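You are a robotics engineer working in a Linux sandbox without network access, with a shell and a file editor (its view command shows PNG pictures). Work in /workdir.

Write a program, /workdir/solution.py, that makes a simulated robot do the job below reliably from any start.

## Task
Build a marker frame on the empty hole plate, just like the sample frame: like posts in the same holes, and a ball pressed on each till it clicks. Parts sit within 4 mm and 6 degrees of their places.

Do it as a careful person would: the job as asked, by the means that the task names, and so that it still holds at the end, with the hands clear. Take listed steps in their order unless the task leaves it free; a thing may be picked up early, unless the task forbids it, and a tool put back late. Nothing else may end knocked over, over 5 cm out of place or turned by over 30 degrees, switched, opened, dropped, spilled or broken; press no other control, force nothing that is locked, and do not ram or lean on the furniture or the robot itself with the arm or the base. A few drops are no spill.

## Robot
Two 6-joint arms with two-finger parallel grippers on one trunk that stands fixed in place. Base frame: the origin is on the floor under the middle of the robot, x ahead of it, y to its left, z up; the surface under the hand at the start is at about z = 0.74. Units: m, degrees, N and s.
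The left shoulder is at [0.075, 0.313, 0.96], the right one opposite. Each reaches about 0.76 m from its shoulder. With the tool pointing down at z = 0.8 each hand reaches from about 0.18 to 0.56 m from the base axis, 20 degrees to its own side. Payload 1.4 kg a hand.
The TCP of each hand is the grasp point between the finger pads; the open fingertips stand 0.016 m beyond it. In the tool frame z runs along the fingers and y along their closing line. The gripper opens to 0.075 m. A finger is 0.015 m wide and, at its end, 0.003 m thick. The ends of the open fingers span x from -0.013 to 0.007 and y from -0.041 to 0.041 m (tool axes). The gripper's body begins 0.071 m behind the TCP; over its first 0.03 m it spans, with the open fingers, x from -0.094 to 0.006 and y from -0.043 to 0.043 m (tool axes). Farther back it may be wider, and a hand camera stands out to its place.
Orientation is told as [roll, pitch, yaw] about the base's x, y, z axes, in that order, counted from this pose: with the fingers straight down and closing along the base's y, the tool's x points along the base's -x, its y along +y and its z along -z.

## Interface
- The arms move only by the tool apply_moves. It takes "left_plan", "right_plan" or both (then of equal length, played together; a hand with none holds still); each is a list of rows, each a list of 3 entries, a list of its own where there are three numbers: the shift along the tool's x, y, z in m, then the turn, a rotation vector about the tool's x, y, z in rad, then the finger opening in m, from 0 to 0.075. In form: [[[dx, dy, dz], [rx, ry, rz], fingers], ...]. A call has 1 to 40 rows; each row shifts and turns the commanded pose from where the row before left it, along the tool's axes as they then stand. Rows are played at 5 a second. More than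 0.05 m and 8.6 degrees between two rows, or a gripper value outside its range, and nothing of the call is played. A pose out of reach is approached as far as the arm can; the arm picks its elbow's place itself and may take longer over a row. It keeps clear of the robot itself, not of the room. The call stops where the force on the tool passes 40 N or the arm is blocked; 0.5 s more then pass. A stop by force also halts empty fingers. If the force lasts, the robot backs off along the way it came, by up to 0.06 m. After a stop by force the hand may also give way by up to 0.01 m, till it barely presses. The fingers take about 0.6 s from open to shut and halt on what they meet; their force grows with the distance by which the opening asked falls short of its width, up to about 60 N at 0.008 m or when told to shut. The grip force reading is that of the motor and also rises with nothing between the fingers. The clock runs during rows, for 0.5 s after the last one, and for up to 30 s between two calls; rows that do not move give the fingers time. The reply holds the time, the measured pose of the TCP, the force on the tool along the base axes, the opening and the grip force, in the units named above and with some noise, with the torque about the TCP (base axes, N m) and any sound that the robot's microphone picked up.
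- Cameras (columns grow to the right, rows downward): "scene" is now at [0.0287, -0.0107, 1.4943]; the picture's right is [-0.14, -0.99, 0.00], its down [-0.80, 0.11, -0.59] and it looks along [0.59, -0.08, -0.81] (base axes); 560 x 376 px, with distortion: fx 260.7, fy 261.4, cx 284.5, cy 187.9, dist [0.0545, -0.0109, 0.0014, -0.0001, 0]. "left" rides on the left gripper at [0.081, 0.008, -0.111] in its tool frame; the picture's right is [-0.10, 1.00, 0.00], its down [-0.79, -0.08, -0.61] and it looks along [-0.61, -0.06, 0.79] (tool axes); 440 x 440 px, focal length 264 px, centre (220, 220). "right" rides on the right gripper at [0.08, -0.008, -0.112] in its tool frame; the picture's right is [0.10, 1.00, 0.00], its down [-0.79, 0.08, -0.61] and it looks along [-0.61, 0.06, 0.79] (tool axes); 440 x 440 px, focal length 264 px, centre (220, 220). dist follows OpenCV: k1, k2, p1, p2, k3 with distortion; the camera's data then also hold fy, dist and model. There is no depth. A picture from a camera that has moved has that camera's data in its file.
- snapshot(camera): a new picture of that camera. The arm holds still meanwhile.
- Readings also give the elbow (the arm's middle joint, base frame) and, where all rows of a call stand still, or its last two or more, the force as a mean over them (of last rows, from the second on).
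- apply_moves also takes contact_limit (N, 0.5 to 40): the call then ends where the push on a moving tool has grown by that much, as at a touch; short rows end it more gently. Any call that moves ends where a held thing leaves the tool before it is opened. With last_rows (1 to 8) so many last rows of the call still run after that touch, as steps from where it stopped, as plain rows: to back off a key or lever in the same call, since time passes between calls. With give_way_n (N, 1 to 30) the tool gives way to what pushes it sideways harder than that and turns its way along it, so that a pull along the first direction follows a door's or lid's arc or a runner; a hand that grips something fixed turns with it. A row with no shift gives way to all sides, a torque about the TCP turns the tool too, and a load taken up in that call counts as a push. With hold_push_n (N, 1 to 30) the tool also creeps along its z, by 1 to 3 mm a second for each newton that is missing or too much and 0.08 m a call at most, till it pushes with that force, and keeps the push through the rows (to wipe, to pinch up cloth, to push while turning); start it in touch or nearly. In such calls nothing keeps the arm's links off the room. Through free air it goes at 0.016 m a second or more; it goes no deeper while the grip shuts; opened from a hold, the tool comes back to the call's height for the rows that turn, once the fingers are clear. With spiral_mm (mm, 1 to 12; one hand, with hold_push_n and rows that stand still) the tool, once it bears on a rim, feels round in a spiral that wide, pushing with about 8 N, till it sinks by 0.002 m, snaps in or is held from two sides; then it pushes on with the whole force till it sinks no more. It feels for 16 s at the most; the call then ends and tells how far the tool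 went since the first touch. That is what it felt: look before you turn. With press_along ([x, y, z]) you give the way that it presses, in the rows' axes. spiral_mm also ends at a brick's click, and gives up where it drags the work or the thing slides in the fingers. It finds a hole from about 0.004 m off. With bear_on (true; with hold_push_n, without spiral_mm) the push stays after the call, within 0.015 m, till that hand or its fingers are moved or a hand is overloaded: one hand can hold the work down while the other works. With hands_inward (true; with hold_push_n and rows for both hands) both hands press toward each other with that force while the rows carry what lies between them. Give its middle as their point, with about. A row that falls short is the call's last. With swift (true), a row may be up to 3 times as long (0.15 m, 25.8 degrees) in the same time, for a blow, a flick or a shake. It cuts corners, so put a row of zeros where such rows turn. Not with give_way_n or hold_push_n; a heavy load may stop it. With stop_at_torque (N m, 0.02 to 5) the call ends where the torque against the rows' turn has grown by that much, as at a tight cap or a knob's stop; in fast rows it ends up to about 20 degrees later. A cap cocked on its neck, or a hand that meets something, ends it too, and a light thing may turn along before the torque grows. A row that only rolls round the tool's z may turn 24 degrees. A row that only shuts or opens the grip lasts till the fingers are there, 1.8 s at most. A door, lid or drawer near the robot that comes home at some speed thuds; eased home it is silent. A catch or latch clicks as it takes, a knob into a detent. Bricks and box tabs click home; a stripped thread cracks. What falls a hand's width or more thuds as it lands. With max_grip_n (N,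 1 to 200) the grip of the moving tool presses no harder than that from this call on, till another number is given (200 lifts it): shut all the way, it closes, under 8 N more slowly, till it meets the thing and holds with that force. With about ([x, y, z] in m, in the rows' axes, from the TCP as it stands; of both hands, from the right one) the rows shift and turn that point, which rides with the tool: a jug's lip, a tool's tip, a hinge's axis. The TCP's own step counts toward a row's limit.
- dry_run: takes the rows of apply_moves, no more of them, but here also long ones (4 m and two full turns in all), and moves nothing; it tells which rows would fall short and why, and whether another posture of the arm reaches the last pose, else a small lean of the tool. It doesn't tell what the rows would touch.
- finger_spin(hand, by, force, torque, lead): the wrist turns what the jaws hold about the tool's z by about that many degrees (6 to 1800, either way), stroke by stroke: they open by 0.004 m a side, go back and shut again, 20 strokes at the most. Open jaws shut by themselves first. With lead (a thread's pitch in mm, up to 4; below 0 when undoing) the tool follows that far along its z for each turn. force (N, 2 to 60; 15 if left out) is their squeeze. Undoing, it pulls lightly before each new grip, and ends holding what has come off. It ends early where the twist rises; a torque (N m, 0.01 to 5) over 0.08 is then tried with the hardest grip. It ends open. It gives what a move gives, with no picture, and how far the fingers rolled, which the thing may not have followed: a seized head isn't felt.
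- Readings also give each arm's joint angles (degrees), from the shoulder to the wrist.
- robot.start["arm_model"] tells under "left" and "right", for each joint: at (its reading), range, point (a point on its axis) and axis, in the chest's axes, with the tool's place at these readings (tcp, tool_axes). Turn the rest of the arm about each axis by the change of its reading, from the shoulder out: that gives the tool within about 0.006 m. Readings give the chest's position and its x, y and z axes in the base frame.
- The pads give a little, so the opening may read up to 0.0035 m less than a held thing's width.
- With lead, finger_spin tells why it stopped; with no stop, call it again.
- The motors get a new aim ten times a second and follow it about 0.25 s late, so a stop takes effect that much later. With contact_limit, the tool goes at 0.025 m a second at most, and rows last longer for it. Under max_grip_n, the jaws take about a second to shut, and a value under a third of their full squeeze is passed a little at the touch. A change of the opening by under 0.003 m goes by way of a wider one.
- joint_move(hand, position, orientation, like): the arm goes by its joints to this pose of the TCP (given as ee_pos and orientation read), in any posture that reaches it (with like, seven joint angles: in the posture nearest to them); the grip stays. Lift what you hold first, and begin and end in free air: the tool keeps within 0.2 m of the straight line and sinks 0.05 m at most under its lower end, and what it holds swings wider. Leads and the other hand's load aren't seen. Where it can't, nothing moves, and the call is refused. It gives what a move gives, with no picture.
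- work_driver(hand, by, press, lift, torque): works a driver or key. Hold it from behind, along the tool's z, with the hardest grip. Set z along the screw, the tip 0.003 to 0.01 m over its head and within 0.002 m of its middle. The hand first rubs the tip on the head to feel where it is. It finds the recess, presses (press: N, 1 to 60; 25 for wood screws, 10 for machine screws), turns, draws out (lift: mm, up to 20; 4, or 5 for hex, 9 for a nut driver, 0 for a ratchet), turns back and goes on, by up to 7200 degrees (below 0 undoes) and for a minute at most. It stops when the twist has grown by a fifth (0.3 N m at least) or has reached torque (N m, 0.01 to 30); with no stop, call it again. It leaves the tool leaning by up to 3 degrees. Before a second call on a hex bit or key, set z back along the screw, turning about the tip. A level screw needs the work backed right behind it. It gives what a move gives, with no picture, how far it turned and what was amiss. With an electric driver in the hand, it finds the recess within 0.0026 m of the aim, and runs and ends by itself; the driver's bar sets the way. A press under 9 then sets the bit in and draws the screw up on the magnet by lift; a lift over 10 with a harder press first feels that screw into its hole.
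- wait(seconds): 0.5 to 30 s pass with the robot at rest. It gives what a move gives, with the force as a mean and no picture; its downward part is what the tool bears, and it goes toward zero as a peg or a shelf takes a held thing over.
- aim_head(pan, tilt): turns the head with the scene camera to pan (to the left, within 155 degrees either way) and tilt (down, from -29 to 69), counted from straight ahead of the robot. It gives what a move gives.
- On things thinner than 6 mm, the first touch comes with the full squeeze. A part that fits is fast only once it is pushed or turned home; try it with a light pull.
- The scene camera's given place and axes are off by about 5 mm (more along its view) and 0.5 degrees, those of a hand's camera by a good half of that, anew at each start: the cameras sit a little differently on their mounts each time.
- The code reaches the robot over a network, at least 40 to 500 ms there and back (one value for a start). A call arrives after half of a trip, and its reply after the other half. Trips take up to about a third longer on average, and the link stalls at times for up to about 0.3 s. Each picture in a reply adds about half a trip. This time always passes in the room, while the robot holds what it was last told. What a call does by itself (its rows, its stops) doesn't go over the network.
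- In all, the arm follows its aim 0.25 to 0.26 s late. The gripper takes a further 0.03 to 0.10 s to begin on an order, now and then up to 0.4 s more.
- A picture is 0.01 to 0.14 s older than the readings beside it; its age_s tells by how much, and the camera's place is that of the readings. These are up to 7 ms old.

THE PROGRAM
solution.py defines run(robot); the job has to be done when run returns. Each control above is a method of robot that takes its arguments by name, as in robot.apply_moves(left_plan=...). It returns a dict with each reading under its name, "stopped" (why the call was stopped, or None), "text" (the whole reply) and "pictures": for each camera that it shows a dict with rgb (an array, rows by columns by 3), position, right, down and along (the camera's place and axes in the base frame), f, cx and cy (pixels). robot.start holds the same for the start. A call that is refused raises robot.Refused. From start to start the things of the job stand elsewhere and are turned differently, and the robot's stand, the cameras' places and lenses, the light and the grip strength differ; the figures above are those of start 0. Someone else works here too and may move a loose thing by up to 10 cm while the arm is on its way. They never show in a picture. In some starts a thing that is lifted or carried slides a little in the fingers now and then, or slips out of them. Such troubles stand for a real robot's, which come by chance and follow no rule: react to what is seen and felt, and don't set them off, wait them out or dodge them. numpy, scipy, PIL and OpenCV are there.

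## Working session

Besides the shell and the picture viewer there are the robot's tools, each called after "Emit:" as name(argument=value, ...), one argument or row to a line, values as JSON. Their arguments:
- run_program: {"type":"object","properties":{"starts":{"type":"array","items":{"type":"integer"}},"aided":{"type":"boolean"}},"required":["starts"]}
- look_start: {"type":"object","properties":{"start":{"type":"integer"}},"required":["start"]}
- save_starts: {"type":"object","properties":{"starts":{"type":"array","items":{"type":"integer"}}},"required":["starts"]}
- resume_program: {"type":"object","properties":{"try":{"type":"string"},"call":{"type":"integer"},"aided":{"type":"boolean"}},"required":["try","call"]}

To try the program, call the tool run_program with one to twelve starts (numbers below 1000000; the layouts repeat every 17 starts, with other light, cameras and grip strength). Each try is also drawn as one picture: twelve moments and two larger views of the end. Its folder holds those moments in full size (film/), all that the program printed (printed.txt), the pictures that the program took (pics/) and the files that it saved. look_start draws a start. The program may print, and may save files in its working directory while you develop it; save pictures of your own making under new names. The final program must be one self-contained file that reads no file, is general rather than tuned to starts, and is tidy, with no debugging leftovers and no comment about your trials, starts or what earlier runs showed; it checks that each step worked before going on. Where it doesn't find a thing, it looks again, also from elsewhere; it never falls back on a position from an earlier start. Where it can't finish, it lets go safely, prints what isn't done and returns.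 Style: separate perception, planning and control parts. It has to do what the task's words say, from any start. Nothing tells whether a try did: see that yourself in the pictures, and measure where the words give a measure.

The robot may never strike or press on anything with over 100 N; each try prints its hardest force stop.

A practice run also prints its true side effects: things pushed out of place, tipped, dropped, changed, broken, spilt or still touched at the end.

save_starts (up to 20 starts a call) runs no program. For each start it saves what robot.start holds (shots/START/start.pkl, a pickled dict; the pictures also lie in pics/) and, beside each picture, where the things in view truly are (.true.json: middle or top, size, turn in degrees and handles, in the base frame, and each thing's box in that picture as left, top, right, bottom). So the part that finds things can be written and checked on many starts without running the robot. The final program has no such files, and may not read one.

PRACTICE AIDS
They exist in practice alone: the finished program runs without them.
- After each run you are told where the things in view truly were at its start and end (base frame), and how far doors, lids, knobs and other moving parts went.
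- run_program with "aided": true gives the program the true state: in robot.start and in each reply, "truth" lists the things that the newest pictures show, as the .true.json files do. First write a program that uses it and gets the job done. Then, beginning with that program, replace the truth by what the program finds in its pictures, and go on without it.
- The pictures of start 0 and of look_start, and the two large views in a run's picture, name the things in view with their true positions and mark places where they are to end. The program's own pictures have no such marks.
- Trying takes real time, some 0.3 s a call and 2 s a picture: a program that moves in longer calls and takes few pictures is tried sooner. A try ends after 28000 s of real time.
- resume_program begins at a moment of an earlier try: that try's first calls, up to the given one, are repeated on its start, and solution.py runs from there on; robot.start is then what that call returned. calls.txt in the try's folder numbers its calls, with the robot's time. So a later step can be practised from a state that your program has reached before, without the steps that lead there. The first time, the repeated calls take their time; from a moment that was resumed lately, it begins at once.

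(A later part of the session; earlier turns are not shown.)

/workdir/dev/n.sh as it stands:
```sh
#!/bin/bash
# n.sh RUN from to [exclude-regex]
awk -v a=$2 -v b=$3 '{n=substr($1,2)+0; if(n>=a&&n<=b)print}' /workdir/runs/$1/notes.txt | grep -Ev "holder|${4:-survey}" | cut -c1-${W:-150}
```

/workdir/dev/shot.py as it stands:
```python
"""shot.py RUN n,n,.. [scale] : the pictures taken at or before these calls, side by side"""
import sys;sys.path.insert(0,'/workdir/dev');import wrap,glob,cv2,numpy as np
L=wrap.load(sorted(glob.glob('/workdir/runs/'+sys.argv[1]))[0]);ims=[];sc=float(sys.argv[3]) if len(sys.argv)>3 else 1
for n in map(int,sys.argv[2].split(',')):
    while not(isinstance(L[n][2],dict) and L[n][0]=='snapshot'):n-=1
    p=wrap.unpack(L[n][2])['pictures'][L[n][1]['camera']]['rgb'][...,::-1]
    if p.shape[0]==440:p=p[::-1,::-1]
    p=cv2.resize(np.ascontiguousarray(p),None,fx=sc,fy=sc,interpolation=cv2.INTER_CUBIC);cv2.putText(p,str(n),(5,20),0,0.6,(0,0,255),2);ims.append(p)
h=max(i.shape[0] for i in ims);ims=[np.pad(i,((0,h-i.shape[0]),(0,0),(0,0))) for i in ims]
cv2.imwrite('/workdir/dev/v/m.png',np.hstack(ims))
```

Emit:
run_program(
  starts=[112,113,114,115,116,117,118,119,120,121,122,123],
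  aided=true,
)

```text
start 112: the program ran to its end; ended at 901 s after 425 calls; force stops 0; side effects: none; picture: runs/030_start112/film.png
truly, at the start (base frame, m): hole plate middle [0.485, 0.077, 0.75], turned 93.0 degrees; short post middle [0.555, 0.412, 0.765], turned -41.0 degrees; short post middle [0.591, 0.25, 0.765], turned -140.0 degrees; medium post middle [0.428, 0.311, 0.779], turned -121.0 degrees; medium post middle [0.493, 0.321, 0.779], turned -121.0 degrees; long post middle [0.449, 0.249, 0.788], turned -121.0 degrees; long post middle [0.471, 0.285, 0.788], turned -121.0 degrees; marker ball middle [0.499, -0.127, 0.768], turned 91.0 degrees; marker ball middle [0.623, -0.119, 0.756], turned -11.0 degrees; marker ball middle [0.5, -0.223, 0.756], turned 48.0 degrees; marker ball middle [0.606, 0.0, 0.756], turned 112.0 degrees; marker ball middle [0.42, -0.167, 0.756], turned 131.0 degrees; marker ball middle [0.651, -0.205, 0.751], turned -143.0 degrees; post holder middle [0.45, 0.298, 0.75], turned -121.0 degrees
truly, at the end (base frame, m): hole plate middle [0.485, 0.077, 0.75], turned 93.0 degrees; short post middle [0.527, 0.158, 0.77], turned -70.0 degrees; short post middle [0.534, 0.008, 0.77], turned 167.0 degrees; medium post middle [0.482, 0.056, 0.779], turned -134.0 degrees; medium post middle [0.427, 0.154, 0.779], turned -163.0 degrees; long post middle [0.434, 0.004, 0.788], turned 143.0 degrees; long post middle [0.429, 0.104, 0.788], turned -145.0 degrees; marker ball middle [0.429, 0.104, 0.838], turned 92.0 degrees; marker ball middle [0.534, 0.009, 0.802], turned 7.0 degrees; marker ball middle [0.434, 0.004, 0.838], turned 1.0 degrees; marker ball middle [0.427, 0.154, 0.82], turned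 153.0 degrees; marker ball middle [0.527, 0.158, 0.802], turned 167.0 degrees; marker ball middle [0.482, 0.056, 0.82], turned -55.0 degrees; post holder middle [0.449, 0.298, 0.75], turned -122.0 degrees; ball holder middle [0.514, -0.137, 0.748], turned -82.0 degrees
[245] !! the ball is not where it was
[425] !! The frame is complete.

start 113: the program ran to its end; ended at 699 s after 387 calls; force stops 0; side effects: none; picture: runs/030_start113/film.png
truly, at the start (base frame, m): hole plate middle [0.555, 0.087, 0.75], turned -83.0 degrees; short post middle [0.386, 0.403, 0.765], turned 104.0 degrees; short post middle [0.416, -0.012, 0.765], turned 74.0 degrees; medium post middle [0.386, 0.29, 0.779], turned -65.0 degrees; medium post middle [0.414, 0.349, 0.779], turned -65.0 degrees; long post middle [0.449, 0.273, 0.788], turned -65.0 degrees; long post middle [0.432, 0.311, 0.788], turned -65.0 degrees; marker ball middle [0.601, -0.063, 0.756], turned 12.0 degrees; marker ball middle [0.412, 0.187, 0.756], turned -174.0 degrees; marker ball middle [0.523, -0.055, 0.756], turned -64.0 degrees; marker ball middle [0.443, -0.125, 0.756], turned -105.0 degrees; marker ball middle [0.634, -0.116, 0.756], turned -9.0 degrees; marker ball middle [0.413, -0.179, 0.756], turned -128.0 degrees; post holder middle [0.409, 0.301, 0.75], turned -65.0 degrees; ball holder middle [0.525, -0.14, 0.748], turned -90.0 degrees
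truly, at the end (base frame, m): hole plate middle [0.555, 0.087, 0.75], turned -83.0 degrees; short post middle [0.5, 0.152, 0.77], turned 67.0 degrees; short post middle [0.519, 0.003, 0.77], turned 68.0 degrees; medium post middle [0.556, 0.109, 0.779], turned -84.0 degrees; medium post middle [0.618, 0.016, 0.779], turned -78.0 degrees; long post middle [0.599, 0.165, 0.788], turned -77.0 degrees; long post middle [0.612, 0.066, 0.788], turned -69.0 degrees; marker ball middle [0.612, 0.066, 0.838], turned 0.0 degrees; marker ball middle [0.5, 0.152, 0.802], turned -174.0 degrees; marker ball middle [0.519, 0.003, 0.802], turned -105.0 degrees; marker ball middle [0.599, 0.165, 0.838], turned -75.0 degrees; marker ball middle [0.618, 0.016, 0.82], turned -3.0 degrees; marker ball middle [0.556, 0.109, 0.82], turned -95.0 degrees; post holder middle [0.409, 0.301, 0.75], turned -65.0 degrees; ball holder middle [0.525, -0.14, 0.748], turned -90.0 degrees
[294] !! the ball is not where it was
[387] !! The frame is complete.

start 114: the program ran to its end; ended at 835 s after 450 calls; force stops 0; side effects: none; picture: runs/030_start114/film.png
truly, at the start (base frame, m): hole plate middle [0.54, 0.005, 0.75], turned -89.0 degrees; short post middle [0.678, 0.211, 0.765], turned 113.0 degrees; short post middle [0.646, -0.076, 0.765], turned -165.0 degrees; medium post middle [0.39, 0.235, 0.779], turned -120.0 degrees; medium post middle [0.455, 0.247, 0.779], turned -120.0 degrees; long post middle [0.413, 0.174, 0.788], turned -120.0 degrees; long post middle [0.434, 0.21, 0.788], turned -120.0 degrees; marker ball middle [0.453, -0.37, 0.756], turned -66.0 degrees; marker ball middle [0.406, -0.133, 0.756], turned -73.0 degrees; marker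 ball middle [0.647, -0.268, 0.756], turned -126.0 degrees; marker ball middle [0.485, -0.168, 0.756], turned -70.0 degrees; marker ball middle [0.507, -0.355, 0.756], turned -165.0 degrees; marker ball middle [0.424, -0.227, 0.756], turned -118.0 degrees; ball holder middle [0.509, -0.241, 0.748], turned -87.0 degrees; post holder middle [0.412, 0.223, 0.75], turned -120.0 degrees
truly, at the end (base frame, m): hole plate middle [0.54, 0.005, 0.75], turned -89.0 degrees; short post middle [0.495, -0.075, 0.77], turned 77.0 degrees; short post middle [0.494, 0.075, 0.77], turned -158.0 degrees; medium post middle [0.544, 0.026, 0.779], turned -137.0 degrees; medium post middle [0.595, -0.074, 0.779], turned -85.0 degrees; long post middle [0.595, -0.024, 0.788], turned -150.0 degrees; long post middle [0.594, 0.076, 0.788], turned -131.0 degrees; marker ball middle [0.595, -0.074, 0.82], turned -12.0 degrees; marker ball middle [0.594, 0.076, 0.838], turned -49.0 degrees; marker ball middle [0.595, -0.024, 0.838], turned -103.0 degrees; marker ball middle [0.495, -0.075, 0.802], turned 135.0 degrees; marker ball middle [0.544, 0.026, 0.82], turned -129.0 degrees; marker ball middle [0.494, 0.075, 0.802], turned -94.0 degrees; post holder middle [0.412, 0.223, 0.75], turned -120.0 degrees; ball holder middle [0.509, -0.24, 0.748], turned -87.0 degrees
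[450] !! The frame is complete.

start 115: the program ran to its end; ended at 2189 s after 912 calls; force stops 0; side effects: none; picture: runs/030_start115/film.png
truly, at the start (base frame, m): hole plate middle [0.353, 0.034, 0.75], turned 65.0 degrees; short post middle [0.539, 0.029, 0.765], turned -29.0 degrees; short post middle [0.534, 0.266, 0.765], turned 140.0 degrees; medium post middle [0.411, 0.291, 0.779], turned -107.0 degrees; medium post middle [0.471, 0.317, 0.779], turned -107.0 degrees; long post middle [0.447, 0.236, 0.788], turned -107.0 degrees; long post middle [0.459, 0.276, 0.788], turned -107.0 degrees; marker ball middle [0.586, -0.276, 0.756], turned -117.0 degrees; marker ball middle [0.619, 0.125, 0.756], turned 119.0 degrees; marker ball middle [0.426, -0.156, 0.756], turned -12.0 degrees; marker ball middle [0.551, 0.115, 0.756], turned 166.0 degrees; marker ball middle [0.418, -0.22, 0.756], turned 65.0 degrees; marker ball middle [0.646, -0.054, 0.756], turned 1.0 degrees; post holder middle [0.435, 0.284, 0.75], turned -107.0 degrees; ball holder middle [0.525, -0.19, 0.748], turned -90.0 degrees
truly, at the end (base frame, m): hole plate middle [0.353, 0.034, 0.75], turned 65.0 degrees; short post middle [0.482, 0.142, 0.765], turned -98.0 degrees; short post middle [0.386, -0.005, 0.77], turned 93.0 degrees; medium post middle [0.429, 0.086, 0.779], turned -136.0 degrees; medium post middle [0.358, -0.359, 0.774], turned 151.0 degrees; long post middle [0.541, 0.203, 0.783], turned -13.0 degrees; long post middle [0.383, 0.107, 0.788], turned -171.0 degrees; marker ball middle [0.586, -0.276, 0.756], turned -117.0 degrees; marker ball middle [0.619, 0.125, 0.756], turned 119.0 degrees; marker ball middle [0.426,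 -0.156, 0.756], turned -12.0 degrees; marker ball middle [0.551, 0.115, 0.756], turned 166.0 degrees; marker ball middle [0.418, -0.22, 0.756], turned 65.0 degrees; marker ball middle [0.646, -0.054, 0.756], turned 1.0 degrees; post holder middle [0.435, 0.283, 0.75], turned -107.0 degrees; ball holder middle [0.525, -0.19, 0.748], turned -90.0 degrees
[18] !! the plate and the sample frame were not both found
[179] !! the plate is not where it was
[238] !! the plate is not where it was
[303] !! the plate is not where it was
[350] !! the plate is not where it was
[385] !! the plate is not where it was
[422] !! the plate is not where it was
[465] !! the plate is not where it was
[502] !! the plate is not where it was
[545] !! the plate is not where it was
[580] !! the plate is not where it was
[617] !! the plate is not where it was
[655] !! the plate is not where it was
[692] !! the plate is not where it was
[731] !! the plate is not where it was
[767] !! the plate is not where it was
[802] !! the plate is not where it was
[837] !! the plate is not where it was
[912] !! Not done: short post at A1, ball at A1, ball at D1, medium post at B2, ball at B2, long post at A3, ball at A3, ball at C3, ball at D3.

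start 116: the program ran to its end; ended at 2015 s after 1009 calls; force stops 0; side effects: none; picture: runs/030_start116/film.png
truly, at the start (base frame, m): hole plate middle [0.553, -0.088, 0.75], turned -89.0 degrees; short post middle [0.748, 0.136, 0.765], turned 39.0 degrees; short post middle [0.376, 0.035, 0.765], turned 125.0 degrees; medium post middle [0.513, 0.169, 0.779], turned -74.0 degrees; medium post middle [0.55, 0.223, 0.779], turned -74.0 degrees; long post middle [0.573, 0.142, 0.788], turned -74.0 degrees; long post middle [0.561, 0.183, 0.788], turned -74.0 degrees; marker ball middle [0.403, -0.073, 0.756], turned -21.0 degrees; marker ball middle [0.422, -0.374, 0.756], turned -91.0 degrees; marker ball middle [0.583, -0.415, 0.756], turned -109.0 degrees; marker ball middle [0.644, -0.28, 0.756], turned 44.0 degrees; marker ball middle [0.418, -0.2, 0.756], turned 81.0 degrees; marker ball middle [0.528, -0.238, 0.756], turned -170.0 degrees; ball holder middle [0.572, -0.31, 0.748], turned -104.0 degrees; post holder middle [0.537, 0.176, 0.75], turned -74.0 degrees
truly, at the end (base frame, m): hole plate middle [0.553, -0.088, 0.75], turned -89.0 degrees; short post middle [0.509, -0.168, 0.77], turned 15.0 degrees; short post middle [0.505, -0.019, 0.77], turned 106.0 degrees; medium post middle [0.609, -0.166, 0.779], turned -108.0 degrees; medium post middle [0.557, -0.067, 0.779], turned -91.0 degrees; long post middle [0.595, -0.12, 0.803], turned -103.0 degrees; long post middle [0.606, -0.016, 0.788], turned -86.0 degrees; marker ball middle [0.61, -0.166, 0.82], turned -44.0 degrees; marker ball middle [0.365, -0.257, 0.756], turned 52.0 degrees; marker ball middle [0.505, -0.019, 0.802], turned -67.0 degrees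; marker ball middle [0.606, -0.016, 0.838], turned 69.0 degrees; marker ball middle [0.557, -0.067, 0.82], turned 93.0 degrees; marker ball middle [0.509, -0.168, 0.802], turned -134.0 degrees; ball holder middle [0.572, -0.31, 0.748], turned -104.0 degrees; post holder middle [0.536, 0.175, 0.75], turned -74.0 degrees
[403] !! the long post at C3 does not show
[443] !! the long post at C3 does not show
[481] !! the long post at C3 does not show
[526] !! the long post at C3 does not show
[564] !! the long post at C3 does not show
[631] !! the long post at C3 does not show
[669] !! the long post at C3 does not show
[707] !! the long post at C3 does not show
[1009] !! Not done: ball at C3.

start 117: the program ran to its end; ended at 971 s after 482 calls; force stops 0; side effects: none; picture: runs/030_start117/film.png
truly, at the start (base frame, m): hole plate middle [0.494, 0.068, 0.75], turned 31.0 degrees; short post middle [0.521, 0.367, 0.765], turned -33.0 degrees; short post middle [0.349, 0.298, 0.765], turned -138.0 degrees; medium post middle [0.464, 0.277, 0.779], turned -90.0 degrees; medium post middle [0.514, 0.319, 0.779], turned -90.0 degrees; long post middle [0.514, 0.235, 0.788], turned -90.0 degrees; long post middle [0.514, 0.277, 0.788], turned -90.0 degrees; marker ball middle [0.642, -0.109, 0.756], turned 10.0 degrees; marker ball middle [0.592, -0.248, 0.756], turned 68.0 degrees; marker ball middle [0.644, -0.166, 0.756], turned -92.0 degrees; marker ball middle [0.402, -0.145, 0.756], turned 133.0 degrees; marker ball middle [0.614, -0.086, 0.754], turned -94.0 degrees; marker ball middle [0.461, -0.096, 0.756], turned 130.0 degrees; post holder middle [0.489, 0.277, 0.75], turned -90.0 degrees; ball holder middle [0.525, -0.14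, 0.748], turned -90.0 degrees
truly, at the end (base frame, m): hole plate middle [0.494, 0.068, 0.75], turned 31.0 degrees; short post middle [0.457, -0.008, 0.77], turned -112.0 degrees; short post middle [0.585, 0.068, 0.77], turned -130.0 degrees; medium post middle [0.534, 0.155, 0.779], turned -101.0 degrees; medium post middle [0.474, 0.06, 0.779], turned -119.0 degrees; long post middle [0.405, 0.078, 0.788], turned -78.0 degrees; long post middle [0.491, 0.129, 0.788], turned -72.0 degrees; marker ball middle [0.474, 0.06, 0.82], turned 51.0 degrees; marker ball middle [0.406, 0.078, 0.838], turned 111.0 degrees; marker ball middle [0.585, 0.068, 0.802], turned -69.0 degrees; marker ball middle [0.534, 0.155, 0.82], turned -179.0 degrees; marker ball middle [0.491, 0.129, 0.838], turned -15.0 degrees; marker ball middle [0.457, -0.008, 0.802], turned 154.0 degrees; post holder middle [0.489, 0.277, 0.75], turned -90.0 degrees; ball holder middle [0.525, -0.14, 0.748], turned -90.0 degrees
[482] !! The frame is complete.

start 118: the program ran to its end; ended at 810 s after 435 calls; force stops 0; side effects: none; picture: runs/030_start118/film.png
truly, at the start (base frame, m): hole plate middle [0.534, 0.016, 0.75], turned -90.0 degrees; short post middle [0.662, 0.21, 0.765], turned 54.0 degrees; short post middle [0.421, 0.077, 0.765], turned 17.0 degrees; medium post middle [0.488, 0.234, 0.779], turned -91.0 degrees; medium post middle [0.538, 0.275, 0.779], turned -91.0 degrees; long post middle [0.537, 0.191, 0.788], turned -91.0 degrees; long post middle [0.538, 0.233, 0.788], turned -91.0 degrees; marker ball middle [0.432, -0.217, 0.756], turned 124.0 degrees; marker ball middle [0.617, -0.163, 0.756], turned -156.0 degrees; marker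 ball middle [0.631, -0.291, 0.756], turned -158.0 degrees; marker ball middle [0.467, -0.358, 0.756], turned -176.0 degrees; marker ball middle [0.452, -0.285, 0.756], turned 22.0 degrees; ball holder middle [0.525, -0.24, 0.748], turned -90.0 degrees; post holder middle [0.513, 0.234, 0.75], turned -91.0 degrees
truly, at the end (base frame, m): hole plate middle [0.534, 0.016, 0.75], turned -90.0 degrees; short post middle [0.489, -0.064, 0.77], turned 24.0 degrees; short post middle [0.488, 0.087, 0.77], turned 22.0 degrees; medium post middle [0.538, 0.037, 0.779], turned -114.0 degrees; medium post middle [0.588, -0.063, 0.779], turned -91.0 degrees; long post middle [0.588, -0.013, 0.788], turned -121.0 degrees; long post middle [0.588, 0.087, 0.788], turned -108.0 degrees; marker ball middle [0.489, -0.064, 0.802], turned 141.0 degrees; marker ball middle [0.588, -0.063, 0.82], turned -138.0 degrees; marker ball middle [0.538, 0.037, 0.82], turned -124.0 degrees; marker ball middle [0.588, 0.087, 0.838], turned -124.0 degrees; marker ball middle [0.588, -0.013, 0.838], turned -164.0 degrees; marker ball middle [0.488, 0.087, 0.802], turned 63.0 degrees; post holder middle [0.512, 0.234, 0.75], turned -91.0 degrees; ball holder middle [0.525, -0.24, 0.748], turned -90.0 degrees
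[265] !! the ball is not where it was
[435] !! The frame is complete.

start 119: the program ran to its end; ended at 857 s after 425 calls; force stops 0; side effects: none; picture: runs/030_start119/film.png
truly, at the start (base frame, m): hole plate middle [0.501, 0.048, 0.75], turned -36.0 degrees; short post middle [0.348, 0.238, 0.765], turned -143.0 degrees; short post middle [0.47, 0.349, 0.765], turned -22.0 degrees; medium post middle [0.473, 0.251, 0.779], turned -87.0 degrees; medium post middle [0.521, 0.295, 0.779], turned -87.0 degrees; long post middle [0.525, 0.211, 0.788], turned -87.0 degrees; long post middle [0.523, 0.253, 0.788], turned -87.0 degrees; marker ball middle [0.408, -0.104, 0.756], turned 20.0 degrees; marker ball middle [0.518, -0.107, 0.756], turned -175.0 degrees; marker ball middle [0.636, -0.2, 0.756], turned 129.0 degrees; marker ball middle [0.409, -0.27, 0.756], turned -151.0 degrees; marker ball middle [0.532, -0.297, 0.756], turned -126.0 degrees; marker ball middle [0.431, -0.174, 0.756], turned -30.0 degrees; post holder middle [0.498, 0.252, 0.75], turned -87.0 degrees; ball holder middle [0.525, -0.19, 0.748], turned -90.0 degrees
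truly, at the end (base frame, m): hole plate middle [0.501, 0.048, 0.75], turned -36.0 degrees; short post middle [0.417, 0.052, 0.77], turned -167.0 degrees; short post middle [0.538, -0.036, 0.77], turned -64.0 degrees; medium post middle [0.486, 0.064, 0.779], turned -110.0 degrees; medium post middle [0.597, 0.045, 0.779], turned -76.0 degrees; long post middle [0.475, 0.134, 0.788], turned 3.0 degrees; long post middle [0.556, 0.075, 0.788], turned -105.0 degrees; marker ball middle [0.556, 0.075, 0.838], turned 45.0 degrees; marker ball middle [0.538, -0.036, 0.802], turned 132.0 degrees; marker ball middle [0.475, 0.134, 0.838], turned 165.0 degrees; marker ball middle [0.486, 0.064, 0.82], turned -115.0 degrees; marker ball middle [0.417, 0.052, 0.802], turned -78.0 degrees; marker ball middle [0.597, 0.045, 0.82], turned 6.0 degrees; post holder middle [0.498, 0.252, 0.75], turned -87.0 degrees; ball holder middle [0.525, -0.19, 0.748], turned -90.0 degrees
[425] !! The frame is complete.

start 120: the program ran to its end; ended at 931 s after 459 calls; force stops 0; side effects: none; picture: runs/030_start120/film.png
truly, at the start (base frame, m): hole plate middle [0.435, -0.064, 0.75], turned 37.0 degrees; short post middle [0.339, 0.226, 0.765], turned -83.0 degrees; short post middle [0.695, 0.077, 0.765], turned 48.0 degrees; medium post middle [0.499, 0.182, 0.779], turned -79.0 degrees; medium post middle [0.54, 0.232, 0.779], turned -79.0 degrees; long post middle [0.555, 0.15, 0.788], turned -79.0 degrees; long post middle [0.548, 0.191, 0.788], turned -79.0 degrees; marker ball middle [0.409, -0.234, 0.756], turned 143.0 degrees; marker ball middle [0.614, 0.007, 0.756], turned 144.0 degrees; marker ball middle [0.427, -0.373, 0.756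], turned 178.0 degrees; marker ball middle [0.483, -0.352, 0.768], turned 137.0 degrees; marker ball middle [0.52, -0.195, 0.755], turned 61.0 degrees; ball holder middle [0.509, -0.293, 0.748], turned -96.0 degrees; post holder middle [0.523, 0.186, 0.75], turned -79.0 degrees
truly, at the end (base frame, m): hole plate middle [0.435, -0.064, 0.75], turned 37.0 degrees; short post middle [0.406, -0.144, 0.77], turned -95.0 degrees; short post middle [0.526, -0.054, 0.77], turned 26.0 degrees; medium post middle [0.466, 0.026, 0.779], turned -104.0 degrees; medium post middle [0.416, -0.074, 0.779], turned -122.0 degrees; long post middle [0.426, -0.004, 0.788], turned -66.0 degrees; long post middle [0.346, -0.064, 0.788], turned -98.0 degrees; marker ball middle [0.416, -0.074, 0.82], turned 167.0 degrees; marker ball middle [0.526, -0.054, 0.802], turned 137.0 degrees; marker ball middle [0.466, 0.026, 0.82], turned -35.0 degrees; marker ball middle [0.426, -0.004, 0.838], turned -128.0 degrees; marker ball middle [0.346, -0.064, 0.838], turned -176.0 degrees; marker ball middle [0.406, -0.144, 0.802], turned 159.0 degrees; ball holder middle [0.509, -0.293, 0.748], turned -96.0 degrees; post holder middle [0.522, 0.186, 0.75], turned -80.0 degrees
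[459] !! The frame is complete.

start 121: the program ran to its end; ended at 727 s after 365 calls; force stops 0; side effects: none; picture: runs/030_start121/film.png
truly, at the start (base frame, m): hole plate middle [0.395, 0.0, 0.75], turned 173.0 degrees; short post middle [0.57, 0.095, 0.765], turned -63.0 degrees; short post middle [0.389, 0.15, 0.765], turned -135.0 degrees; medium post middle [0.404, 0.254, 0.779], turned -65.0 degrees; medium post middle [0.432, 0.313, 0.779], turned -65.0 degrees; long post middle [0.467, 0.237, 0.788], turned -65.0 degrees; long post middle [0.449, 0.275, 0.788], turned -65.0 degrees; marker ball middle [0.618, -0.139, 0.756], turned -52.0 degrees; marker ball middle [0.446, -0.214, 0.756], turned 100.0 degrees; marker ball middle [0.509, -0.316, 0.756], turned 146.0 degrees; marker ball middle [0.49, 0.125, 0.756], turned -116.0 degrees; marker ball middle [0.627, 0.025, 0.756], turned 179.0 degrees; post holder middle [0.427, 0.264, 0.75], turned -65.0 degrees; ball holder middle [0.525, -0.19, 0.748], turned -90.0 degrees
truly, at the end (base frame, m): hole plate middle [0.395, 0.0, 0.75], turned 173.0 degrees; short post middle [0.471, 0.036, 0.77], turned -70.0 degrees; short post middle [0.323, 0.055, 0.77], turned -153.0 degrees; medium post middle [0.415, -0.007, 0.779], turned -107.0 degrees; medium post middle [0.309, -0.044, 0.779], turned 164.0 degrees; long post middle [0.359, -0.051, 0.788], turned -84.0 degrees; long post middle [0.459, -0.063, 0.788], turned -95.0 degrees; marker ball middle [0.459, -0.063, 0.838], turned -41.0 degrees; marker ball middle [0.359, -0.05, 0.838], turned 124.0 degrees; marker ball middle [0.415, -0.007, 0.82], turned -178.0 degrees; marker ball middle [0.31, -0.044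, 0.82], turned -141.0 degrees; marker ball middle [0.471, 0.036, 0.802], turned 160.0 degrees; marker ball middle [0.323, 0.055, 0.802], turned 145.0 degrees; post holder middle [0.426, 0.264, 0.75], turned -65.0 degrees; ball holder middle [0.525, -0.19, 0.748], turned -90.0 degrees
[365] !! The frame is complete.

start 122: the program ran to its end; ended at 821 s after 398 calls; force stops 0; side effects: none; picture: runs/030_start122/film.png
truly, at the start (base frame, m): hole plate middle [0.406, -0.125, 0.75], turned -14.0 degrees; short post middle [0.559, -0.111, 0.765], turned -168.0 degrees; short post middle [0.573, 0.086, 0.765], turned 152.0 degrees; medium post middle [0.406, 0.101, 0.779], turned -98.0 degrees; medium post middle [0.461, 0.136, 0.779], turned -98.0 degrees; long post middle [0.449, 0.053, 0.788], turned -98.0 degrees; long post middle [0.455, 0.094, 0.788], turned -98.0 degrees; marker ball middle [0.636, -0.067, 0.756], turned 159.0 degrees; marker ball middle [0.454, -0.274, 0.756], turned 67.0 degrees; marker ball middle [0.433, -0.402, 0.756], turned 163.0 degrees; marker ball middle [0.603, -0.013, 0.756], turned 148.0 degrees; marker ball middle [0.666, -0.184, 0.751], turned -1.0 degrees; ball holder middle [0.58, -0.33, 0.748], turned -80.0 degrees; post holder middle [0.431, 0.098, 0.75], turned -98.0 degrees
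truly, at the end (base frame, m): hole plate middle [0.406, -0.125, 0.75], turned -14.0 degrees; short post middle [0.472, -0.188, 0.77], turned -169.0 degrees; short post middle [0.326, -0.153, 0.77], turned 134.0 degrees; medium post middle [0.495, -0.091, 0.779], turned -99.0 degrees; medium post middle [0.387, -0.116, 0.779], turned -117.0 degrees; long post middle [0.35, -0.056, 0.788], turned -99.0 degrees; long post middle [0.447, -0.079, 0.788], turned -80.0 degrees; marker ball middle [0.387, -0.116, 0.82], turned 153.0 degrees; marker ball middle [0.495, -0.091, 0.82], turned 140.0 degrees; marker ball middle [0.35, -0.056, 0.838], turned 104.0 degrees; marker ball middle [0.472, -0.188, 0.802], turned -167.0 degrees; marker ball middle [0.447, -0.079, 0.838], turned 135.0 degrees; marker ball middle [0.326, -0.153, 0.802], turned -7.0 degrees; ball holder middle [0.58, -0.33, 0.748], turned -80.0 degrees; post holder middle [0.43, 0.098, 0.75], turned -98.0 degrees
[398] !! The frame is complete.

start 123: the program ran to its end; ended at 1198 s after 666 calls; force stops 0; side effects: none; picture: runs/030_start123/film.png
truly, at the start (base frame, m): hole plate middle [0.658, 0.059, 0.75], turned 95.0 degrees; short post middle [0.578, 0.273, 0.765], turned 83.0 degrees; short post middle [0.539, 0.285, 0.765], turned 159.0 degrees; medium post middle [0.425, 0.261, 0.779], turned -77.0 degrees; medium post middle [0.464, 0.314, 0.779], turned -77.0 degrees; long post middle [0.483, 0.232, 0.788], turned -77.0 degrees; long post middle [0.474, 0.273, 0.788], turned -77.0 degrees; marker ball middle [0.459, -0.132, 0.768], turned 74.0 degrees; marker ball middle [0.583, -0.235, 0.756], turned -31.0 degrees; marker ball middle [0.465, -0.004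, 0.756], turned 177.0 degrees; marker ball middle [0.686, -0.18, 0.756], turned 92.0 degrees; marker ball middle [0.482, -0.224, 0.756], turned -28.0 degrees; marker ball middle [0.512, -0.267, 0.756], turned 97.0 degrees; post holder middle [0.449, 0.267, 0.75], turned -77.0 degrees
truly, at the end (base frame, m): hole plate middle [0.641, 0.055, 0.75], turned 91.0 degrees; short post middle [0.686, 0.135, 0.77], turned 88.0 degrees; short post middle [0.687, -0.015, 0.77], turned 118.0 degrees; medium post middle [0.586, 0.134, 0.779], turned -100.0 degrees; medium post middle [0.637, 0.034, 0.779], turned -74.0 degrees; long post middle [0.588, -0.016, 0.788], turned -130.0 degrees; long post middle [0.586, 0.084, 0.788], turned -124.0 degrees; marker ball middle [0.687, -0.015, 0.802], turned 104.0 degrees; marker ball middle [0.588, -0.017, 0.838], turned -8.0 degrees; marker ball middle [0.586, 0.134, 0.82], turned -176.0 degrees; marker ball middle [0.586, 0.084, 0.838], turned 126.0 degrees; marker ball middle [0.637, 0.034, 0.82], turned -70.0 degrees; marker ball middle [0.686, 0.135, 0.802], turned 156.0 degrees; post holder middle [0.449, 0.267, 0.75], turned -77.0 degrees; ball holder middle [0.503, -0.122, 0.748], turned -85.0 degrees
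[304] !! the ball is not where it was
[395] !! the ball is not where it was
[489] !! the left arm was stopped: stopped in row 1 (left hand): the held thing left the tool; the commanded pose is now the measured one
[547] !! something is in the way of the left hand
[666] !! The frame is complete.
```

```bash
cd /workdir; W=200 bash dev/n.sh 030_start115 0 240 'refit|held|steer|study|at [01]' | cut -c1-170 | head -90
```

```text
[18] !! the plate and the sample frame were not both found
[36] survey 2 s@[542.7  26.3 755. ] s@[538.1 265.5 755. ] m@[473.5 316.5 760. ] m@[413.  290.5 760. ] l@[463. 277. 760.] l@[451. 237. 760.] b@[652.5 -58.  760. ] b@[ 420.
[38]l shift None 
[40]l shift [-0.18 -1.42  0.99] 
[42]l shift [-0.12 -1.39  0.9 ] 
[46]r shift [ 7.29  3.05 -8.55] 
[48]r shift [ 7.24  3.1  -8.32] 
[52]l plate not seen 
[54]l plate not seen 
[56]l plate not seen 
[58]l plate not seen 
[60]l plate not seen 
[62]l plate not seen 
[66]r plate not seen 
[68]r plate not seen 
[70]r plate not seen 
[72]r plate not seen 
[73]r OFF [ 0.03 -1.13  0.59 -0.85  0.2  -0.09] 
[74]r plate not seen 
[77]r plate not seen 
[80] survey 2 s@[542.7  26.3 755. ] s@[537.1 265.5 755. ] m@[473.5 316.5 760. ] m@[413.  290.5 760. ] l@[463.5 277.5 760. ] l@[451. 237. 760.] b@[652. -58. 760.] b@[ 421.
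[82]l plate not seen 
[84]l plate not seen 
[86]l plate not seen 
[88]l plate not seen 
[90]l plate not seen 
[92]l plate not seen 
[96]r plate not seen 
[98]r plate not seen 
[99]r OFF [ 0.02 -0.76  1.55 -0.65  0.03  0.12] 
[100]r plate not seen 
[103]r plate not seen 
[105]r plate not seen 
[107]r plate not seen 
[110] survey 2 s@[542.7  26.3 755. ] s@[537.1 265.5 755. ] m@[473.5 316.5 760. ] m@[413.  290.5 760. ] l@[463.5 277.5 760. ] l@[451. 237. 760.] b@[652.5 -58.  760. ] b@[6
[112]l plate not seen 
[114]l plate not seen 
[116]l plate not seen 
[118]l plate not seen 
[120]l plate not seen 
[122]l plate not seen 
[126]r plate not seen 
[128]r plate not seen 
[130]r plate not seen 
[132]r plate not seen 
[134]r plate not seen 
[136]r plate not seen 
[139] survey 2 s@[542.7  26.3 755. ] s@[538.1 265.5 755. ] m@[473.5 316.5 760. ] m@[413.  290.5 760. ] l@[463.  277.5 760. ] l@[451. 237. 760.] b@[652. -58. 760.] b@[556.
[139] head shift [0. 0. 0.] 
[140] survey 2 s@[542.7  26.3 755. ] s@[538.1 265.5 755. ] m@[473.5 316.5 760. ] m@[413.  290.5 760. ] l@[463.  277.5 760. ] l@[451. 237. 760.] b@[652. -58. 760.] b@[626.
[140] MOVE 1 m@[413.  290.5 760. ] medium post at D3 15.00 0.03 True None 
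[146]l gripping [ 8.47  0.3  37.16] [-0.26 -0.   -0.97] 
[147]l gripped  F=[0. 0. 1.] w=11.3 
[150]l plate 6 [-0.66  4.96  0.79] [ 0.78 -0.57 -1.63] 
[152]l plate 6 [ 0.02  0.34 -0.13] [ 0.05 -0.02 -0.03] 
[154]l plate 6 [-0.03  0.24  0.07] [0.05 0.02 0.03] 
[157]l plate 6 [ 0.21 -0.01  0.07] [ 0.01 -0.03  0.03] 
[157]       truth [('hole p', [0.353, 0.034, 0.75], 0), ('medium', [0.431, 0.085, 0.803], 1)] thought [0.4321, 0.0815, 0.8047] 
[158]l dipped [  0.17   0.09 -13.83]  F=[0. 0. 0.] w=11.3 
[159]l plate 6 [-0.02  0.47  0.22] [-0.    0.05  0.05] 
[159]l gap [ 0.5  -0.27  1.14]  F=[0. 0. 0.] w=11.3 
[161]l pushed 4 [-0.18  0.79 -2.87]  F=[ 1. -0.  6.] w=11.3 
[162]l plate 6 [-0.59  0.89 -0.77] [0.04 0.26 0.1 ] 
[162]l gap [ 0.65 -0.4  -1.55]  F=[ 1. -0.  6.] w=11.3 
[162]       truth [('hole p', [0.353, 0.034, 0.75], 0), ('medium', [0.429, 0.086, 0.779], 1)] thought [0.4296, 0.0835, 0.7793] 
[169] survey 1 s@[542.7  26.3 755. ] s@[537.1 265.5 755. ] m@[473.5 316.5 760. ] l@[463.5 277.5 760. ] l@[451.5 237.  760. ] b@[652. -58. 760.] b@[ 421.5 -224.5  760. ] b
[169] MOVE 1 s@[537.1 265.5 755. ] short post at A1 10.00 0.45 True None 
[175]l gripping [ 2.83 -0.08 23.56] [-0.17 -0.01 -0.99] 
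[176]l gripped  F=[0. 0. 0.] w=11.5 
[179]l plate not seen 
[179] !! the plate is not where it was
[184] survey 1 s@[542.7  26.3 755. ] s@[350.3 538.3 755. ] m@[473.5 316.5 760. ] l@[463.5 277.5 760. ] l@[451. 237. 760.] b@[652. -58. 760.] b@[ 420.5 -224.5  760. ] b@[5
[184]l SET DOWN s@[480. 140. 755.] 0.07 
[187]l down [ 0.13 -0.58 -0.77]  F=[ 0. -1.  3.] w=11.5 
[193] survey 1 s@[480. 140. 755.] s@[541.2  26.3 755. ] m@[473.5 316.5 760. ] l@[463.5 277.5 760. ] l@[451.5 237.  760. ] b@[652.5 -58.  760. ] b@[557.5 114.  760. ] b@[6
[195]l plate not seen 
[197]l plate not seen 
[201]r plate not seen 
[203]r plate not seen 
[206] survey 1 s@[480. 140. 755.] s@[542.7  26.3 755. ] m@[473.5 316.5 760. ] l@[463.5 277.5 760. ] l@[451.5 237.  760. ] b@[652. -58. 760.] b@[ 421.5 -224.5  760. ] b@[6
[206] MOVE 1 s@[480. 140. 755.] short post at D1 10.00 0.32 True None 
[210]l gripping [ 4.17 -0.52 24.5 ] [-0.17 -0.   -0.99] 
[211]l gripped  F=[-1.  0.  1.] w=11.7 
[214]l plate 5 [ 1.05 -0.77 -0.04] [-0.12  0.11  0.06] 
[216]l plate 5 [0.7  0.28 0.02] [-0.18  0.06  0.14] 
[218]l plate 5 [ 0.16  0.3  -0.03] [-0.02 -0.05  0.15] 
[218]       truth [('hole p', [0.353, 0.034, 0.75], 0), ('short ', [0.389, -0.007, 0.793], 1)] thought [0.3893, -0.0101, 0.7956] 
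[219]l dipped [ -0.47   0.52 -12.45]  F=[ 0. -0. -0.] w=11.7 
[220]l plate 5 [0.16 0.58 0.14] [-0.04  0.11  0.09] 
[220]l gap [-0.4   0.41  2.4 ]  F=[ 0. -0. -0.] w=11.7 
```

```bash
cd /workdir; grep -E "MOVE|SET|!!|SEARCH" runs/030_start116/notes.txt | cut -c1-150 | head -40
```

```text
[53] MOVE 1 m@[542.5 225.  760. ] medium post at B2 39.00 2.90 True None 
[79] MOVE -1 s@[367.4  34.3 755. ] short post at A1 20.00 0.65 True None 
[107] MOVE 1 l@[562.  185.9 755. ] long post at A3 42.00 3.51 True None 
[133] MOVE -1 m@[506.  169.5 760. ] medium post at D3 42.00 3.68 True None 
[160] MOVE -1 l@[575.1 146.1 755. ] long post at C3 51.00 11.64 True None 
[204] MOVE 1 s@[747.6 139.  755. ] short post at D1 59.00 18.06 False None 
[210]l SET DOWN s@[ 380. -280.  755.] 0.11 
[221] MOVE -1 s@[ 380. -280.  755.] short post at D1 10.00 0.32 True None 
[253] MOVE -1 b@[398.  -74.5 760. ] ball at D3 25.00 1.86 True None 
[280] MOVE -1 b@[ 524.5 -240.5  760. ] ball at D1 5.00 0.57 True None 
[306] MOVE -1 b@[ 582. -420.  760.] ball at A1 20.00 0.85 True None 
[336] MOVE -1 b@[ 414.  -202.5  760. ] ball at B2 25.00 1.25 True None 
[368] MOVE -1 b@[ 642.5 -282.   760. ] ball at A3 39.00 3.23 True None 
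[395] MOVE -1 b@[ 418. -378.  760.] ball at C3 30.00 2.81 True None 
[403] !! the long post at C3 does not show
[408]r SET DOWN b@[ 360. -260.  760.] 0.92 
[430] MOVE -1 b@[ 360. -260.  760.] ball at C3 42.00 16.55 True None 
[443] !! the long post at C3 does not show
[448]r SET DOWN b@[ 440. -260.  760.] 1.76 
[470] MOVE -1 b@[ 440. -260.  760.] ball at C3 30.00 32.81 True None 
[481] !! the long post at C3 does not show
[486]r SET DOWN b@[ 360. -260.  760.] 0.94 
[508] MOVE -1 b@[ 360. -260.  760.] ball at C3 42.00 46.54 True None 
[526] !! the long post at C3 does not show
[531]r SET DOWN b@[ 440. -260.  760.] 0.93 
[554] MOVE -1 b@[ 440. -260.  760.] ball at C3 30.00 62.81 True None 
[564] !! the long post at C3 does not show
[569]r SET DOWN b@[ 360. -260.  760.] 1.11 
[592] SEARCH 
[617] MOVE -1 b@[ 355.5 -255.5  760. ] ball at C3 48.00 88.08 True None 
[631] !! the long post at C3 does not show
[636]r SET DOWN b@[ 440. -260.  760.] 1.43 
[658] MOVE -1 b@[ 440. -260.  760.] ball at C3 30.00 102.16 True None 
[669] !! the long post at C3 does not show
[674]r SET DOWN b@[ 360. -260.  760.] 1.61 
[696] MOVE -1 b@[ 360. -260.  760.] ball at C3 48.00 118.06 True None 
[707] !! the long post at C3 does not show
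[712]r SET DOWN b@[ 440. -260.  760.] 1.60 
[734] MOVE -1 b@[ 440. -260.  760.] ball at C3 -10.00 128.30 False None 
[742]r SET DOWN b@[ 360. -260.  760.] 0.80 
```

```bash
cd /workdir; python3 dev/shot.py 030_start115 8,36,52,179 1;  W=200 bash dev/n.sh 030_start116 158 204 'xxx' | cut -c1-190
```

```text
[160] survey 2 s@[747.6 139.  755. ] l@[575.1 146.1 755. ] b@[398.  -74.5 760. ] b@[ 418.  -379.5  760. ] b@[ 414.  -202.5  760. ] b@[ 524.5 -240.5  760. ] b@[ 580.5 -420.   760. ] b@[ 642.5
[160] MOVE -1 l@[575.1 146.1 755. ] long post at C3 51.00 11.64 True None 
[162] study 0.94 1.00 l@[579.8 150.8 755. ] 
[162] study 0.76 0.38 l@[652.9 231.1 746.5]ax[-0.67 -0.74 -0.  ] 
[164]r at 0.72 l@[573.6 144.9 755. ] [ 4.53  4.54 -3.53] 
[164]r steer [12.22  3.93 -0.99] 
[165]r CREEP [-0.03  2.17 -1.61  0.31  0.04 -0.01] 
[165]r steer [-5.72  8.39 -1.75] 
[167]r steer [ 2.35  6.07 -2.33] 
[168]r steer [ 3.39 -2.31  0.81] 
[170]r at 0.67 l@[576.3 147.4 755. ] [ 3.37  3.3  -2.17] 
[170]r steer [ 4.53 -5.68  1.54] 
[171]r CREEP [-0.03  0.11 -0.64 -1.02  0.43  0.  ] 
[171]r steer [ 4.94  2.51 -0.05] 
[173]r steer [5.2  1.75 0.06] 
[174]r steer [-3.81 -0.86  0.03] 
[176]r at 0.67 l@[577.  148.4 755. ] [ 2.61  2.58 -1.65] 
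[176]r steer [ 0.83 -2.23  0.66] 
[177]r steer [-1.05  1.01  0.71] 
[178]r at 0.57 l@[578.  149.4 755. ] [ 1.61  1.6  -1.01] 
[178]r steer [-1.8   1.15  0.66] 
[178]r gripping [37.15 -0.73 38.23] [-0.77  0.   -0.63] 
[179]r gripped  F=[2. 1. 0.] w=10.2 
[182]r plate 3 [ 0.62 -1.79  0.72] [ 0.04  0.04 -0.19] 
[182] refit 0.96 
[182]r held [-1.17  0.38 -0.24] size cue z 2.93 view 60.72 
[184]r plate 4 [-0.25 -0.15 -0.06] [-0.01 -0.01 -0.05] 
[184] refit 0.74 
[184]r held [0.18 0.34 0.02] size cue z 3.42 view 61.22 
[184]r steer [11.93 -4.81 -1.78] 
[185]r steer [11.7  -1.31  0.24] 
[186]r steer [11.77 -0.36  0.86] 
[187]r steer [11.44  0.01 -0.16] 
[188]r plate 4 [-0.25  0.72  0.15] [ 0.   -0.05  0.02] 
[188] refit 0.83 
[188]r held [-0.04 -0.13 -0.  ] size cue z 3.28 view 61.99 
[188]r steer [11.41 -0.31 -1.14] 
[189]r steer [11.37 -0.39 -0.31] 
[190]r plate 4 [-0.49  1.02 -0.02] [-0.02 -0.03  0.04] 
[190] refit 0.83 
[190]r held [0.03 0.   0.  ] size cue z 3.12 view 61.97 
[190]r steer [11.41 -0.25 -0.75] 
[190]       truth [('hole p', [0.553, -0.088, 0.75], 0), ('long p', [0.597, -0.12, 0.821], 1)] thought [0.6062, -0.1191, 0.8168] 
[191]r dipped [-2.92 -2.31 -7.99]  F=[-0.  0.  0.] w=10.2 
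[192]r plate 6 [-0.38  0.34 -0.52] [-0.03  0.03 -0.01] 
[192] refit 0.81 
[192]r held [-0.03  0.2  -0.01] size cue z 3.48 view 60.07 
[192]r gap [-2.98 -1.49  7.6 ]  F=[-0.  0.  0.] w=10.2 
[194]r pushed 4 [-1.89  0.67  3.64]  F=[1. 0. 7.] w=10.1 
[195]r plate 5 [-2.15  0.94 -3.76] [0.   0.43 0.11] 
[195] refit 0.83 
[195]r held [ 0.03 -0.13  0.01] size cue z 3.20 view 60.71 
[195]r gap [ 0.35 -0.49  7.75]  F=[1. 0. 7.] w=10.1 
[196]r pushed 9 [-4.08  0.87  0.25]  F=[-5. -1. 14.] w=10.2 
[197]r plate not seen 
[197] refit 0.81 
[197]r held [-0.03 -0.01 -0.01] size cue z 3.33 view 60.02 
[197]r gap [-4.06  0.86  0.28]  F=[-5. -1. 14.] w=10.2 
[197]       truth [('hole p', [0.553, -0.088, 0.75], 0), ('long p', [0.595, -0.121, 0.803], 0)] thought [0.601, -0.1193, 0.7913] 
[204] survey 2 s@[747.6 139.  755. ] b@[398.  -74.5 760. ] b@[ 418. -378.  760.] b@[ 414.  -202.5  760. ] b@[ 582. -420.  760.] b@[ 526.  -240.5  760. ] b@[ 642.5 -283.5  760. ] 
[204] MOVE 1 s@[747.6 139.  755. ] short post at D1 59.00 18.06 False None 
```

View /workdir/dev/v/m.png

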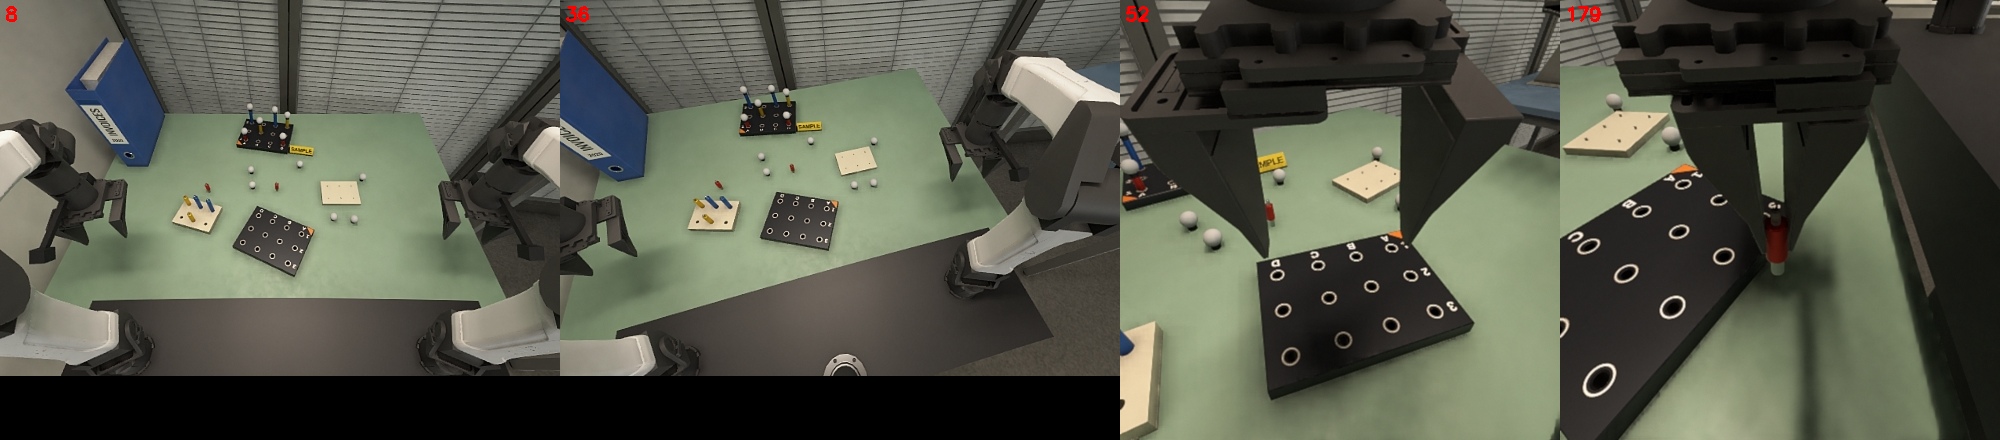

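```bash
cd /workdir; sed -i 's/^    ims.append(np.vstack.*/    d=np.repeat((ch.draw(view.likeness["dark"])*255).astype(np.uint8)[...,None],3,-1)\n    ims.append(np.vstack([im[:220,:220],d[:220,:220]]))/' dev/t_flip2.py; python3 dev/t_flip2.py 030_start115 8 '[0,0,0]';  python3 dev/t_flip2.py 030_start115 36 '[0,0,0]'; cat dev/t_scene.py | head -60; ls shots | wc -l; du -sh shots runs; df -h /workdir | tail -1
```

```text
rect [798.  74. 750.] 81.0
[813.  71. 760.] 80 8.9 = rings 7.6 mark 0.0 dark 1.2
[813.  71. 760.] -100 14.0 = rings 7.6 mark 1.9 dark 2.5
rect [798.  74. 750.] 81.0
[813.  74. 760.] 80 9.6 = rings 8.1 mark 0.0 dark 1.4
[813.  71. 760.] -100 14.8 = rings 8.5 mark 2.3 dark 2.7
rect [350.  66. 750.] 156.0
[341.  67. 760.] 154 7.3 = rings 7.3 mark 0.0 dark -0.0
[341.  71. 760.] -26 8.7 = rings 8.4 mark 0.0 dark 0.3
import sys,pickle,json,time;sys.path.insert(0,'/workdir/dev')
from main import *
np.set_printoptions(precision=1,suppress=True,linewidth=200)
for i in map(int,sys.argv[1:]):
    s=pickle.load(open(f'shots/{i}/start.pkl','rb'));P=s['pictures']['scene'];T=json.load(open(f'shots/{i}/pics/000_scene.true.json'))['things']
    t0=time.time();v=View(P,camera_pose(P),table_colour(P['rgb']))
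    pl=find_plates(v);ho=find_holders(v);bu=find_bulky_things(v)
    print(i,'plates',[(np.round(plate_middle(p).pos[:2],3).tolist(),round(p.yaw/DEG)) for p in pl],T[0]['centre'],T[0]['yaw'],'holders',[(np.round(p.pos[:2],3).tolist(),round(p.yaw/DEG)) for p in ho],'bulk',[(np.round(p.pos[:2],2).tolist(),(h*1000).round().tolist()) for p,h in bu],round(time.time()-t0,1))
    def support(kind,p): return TABLE_Z+((0.012 if kind is BALL else 0.02) if any(covers(h,HOLDER_HALF,p) for h in ho) else 0)
    o=''
    for k in POSTS+(BALL,):
        for sc,p in spot_parts(v,k,WORK_AREA,support):
            if any(covers(plate_middle(q),PLATE_HALF,p.origin,0.06) for q in pl if q.pos[0]>0.7):continue
            e=[(norm(np.array(t['centre'][:2])-p.middle[:2])*1000) for t in T if t['name'].endswith(k.name)]
            o+=f"{k.name[0]}{'' if p.upright else 'L'}:{sc:.2f}/{min(e+[999]):.0f} "
    print('   ',o,len(T)-3,round(time.time()-t0,1))
57
140M	shots
7.4G	runs
/dev/vda        252G  9.0G   73G  11% /
```

View /workdir/dev/v/m.png

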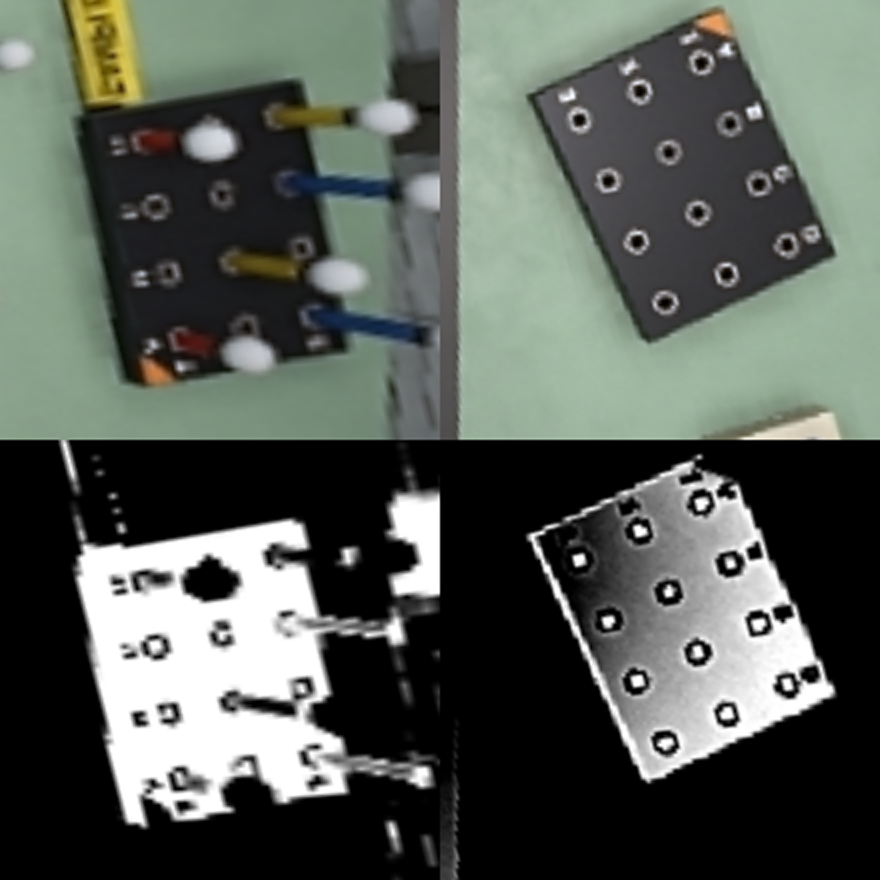

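Emit:
save_starts(
  starts=[115,132,149,166,183,200,201,202,203,204,205,206,207,208,209,210,211,212,213,214],
)

```text
shots/115: start.pkl, pics/000_scene.true.json, pics/000_right.true.json, pics/000_left.true.json
shots/132: start.pkl, pics/000_scene.true.json, pics/000_right.true.json, pics/000_left.true.json
shots/149: start.pkl, pics/000_scene.true.json, pics/000_right.true.json, pics/000_left.true.json
shots/166: start.pkl, pics/000_scene.true.json, pics/000_right.true.json, pics/000_left.true.json
shots/183: start.pkl, pics/000_scene.true.json, pics/000_right.true.json, pics/000_left.true.json
shots/200: start.pkl, pics/000_scene.true.json, pics/000_right.true.json, pics/000_left.true.json
shots/201: start.pkl, pics/000_scene.true.json, pics/000_right.true.json, pics/000_left.true.json
shots/202: start.pkl, pics/000_scene.true.json, pics/000_right.true.json, pics/000_left.true.json
shots/203: start.pkl, pics/000_scene.true.json, pics/000_right.true.json, pics/000_left.true.json
shots/204: start.pkl, pics/000_scene.true.json, pics/000_right.true.json, pics/000_left.true.json
shots/205: start.pkl, pics/000_scene.true.json, pics/000_right.true.json, pics/000_left.true.json
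shots/206: start.pkl, pics/000_scene.true.json, pics/000_right.true.json, pics/000_left.true.json
shots/207: start.pkl, pics/000_scene.true.json, pics/000_right.true.json, pics/000_left.true.json
shots/208: start.pkl, pics/000_scene.true.json, pics/000_right.true.json, pics/000_left.true.json
shots/209: start.pkl, pics/000_scene.true.json, pics/000_right.true.json, pics/000_left.true.json
shots/210: start.pkl, pics/000_scene.true.json, pics/000_right.true.json, pics/000_left.true.json
shots/211: start.pkl, pics/000_scene.true.json, pics/000_right.true.json, pics/000_left.true.json
shots/212: start.pkl, pics/000_scene.true.json, pics/000_right.true.json, pics/000_left.true.json
shots/213: start.pkl, pics/000_scene.true.json, pics/000_right.true.json, pics/000_left.true.json
shots/214: start.pkl, pics/000_scene.true.json, pics/000_right.true.json, pics/000_left.true.json
```

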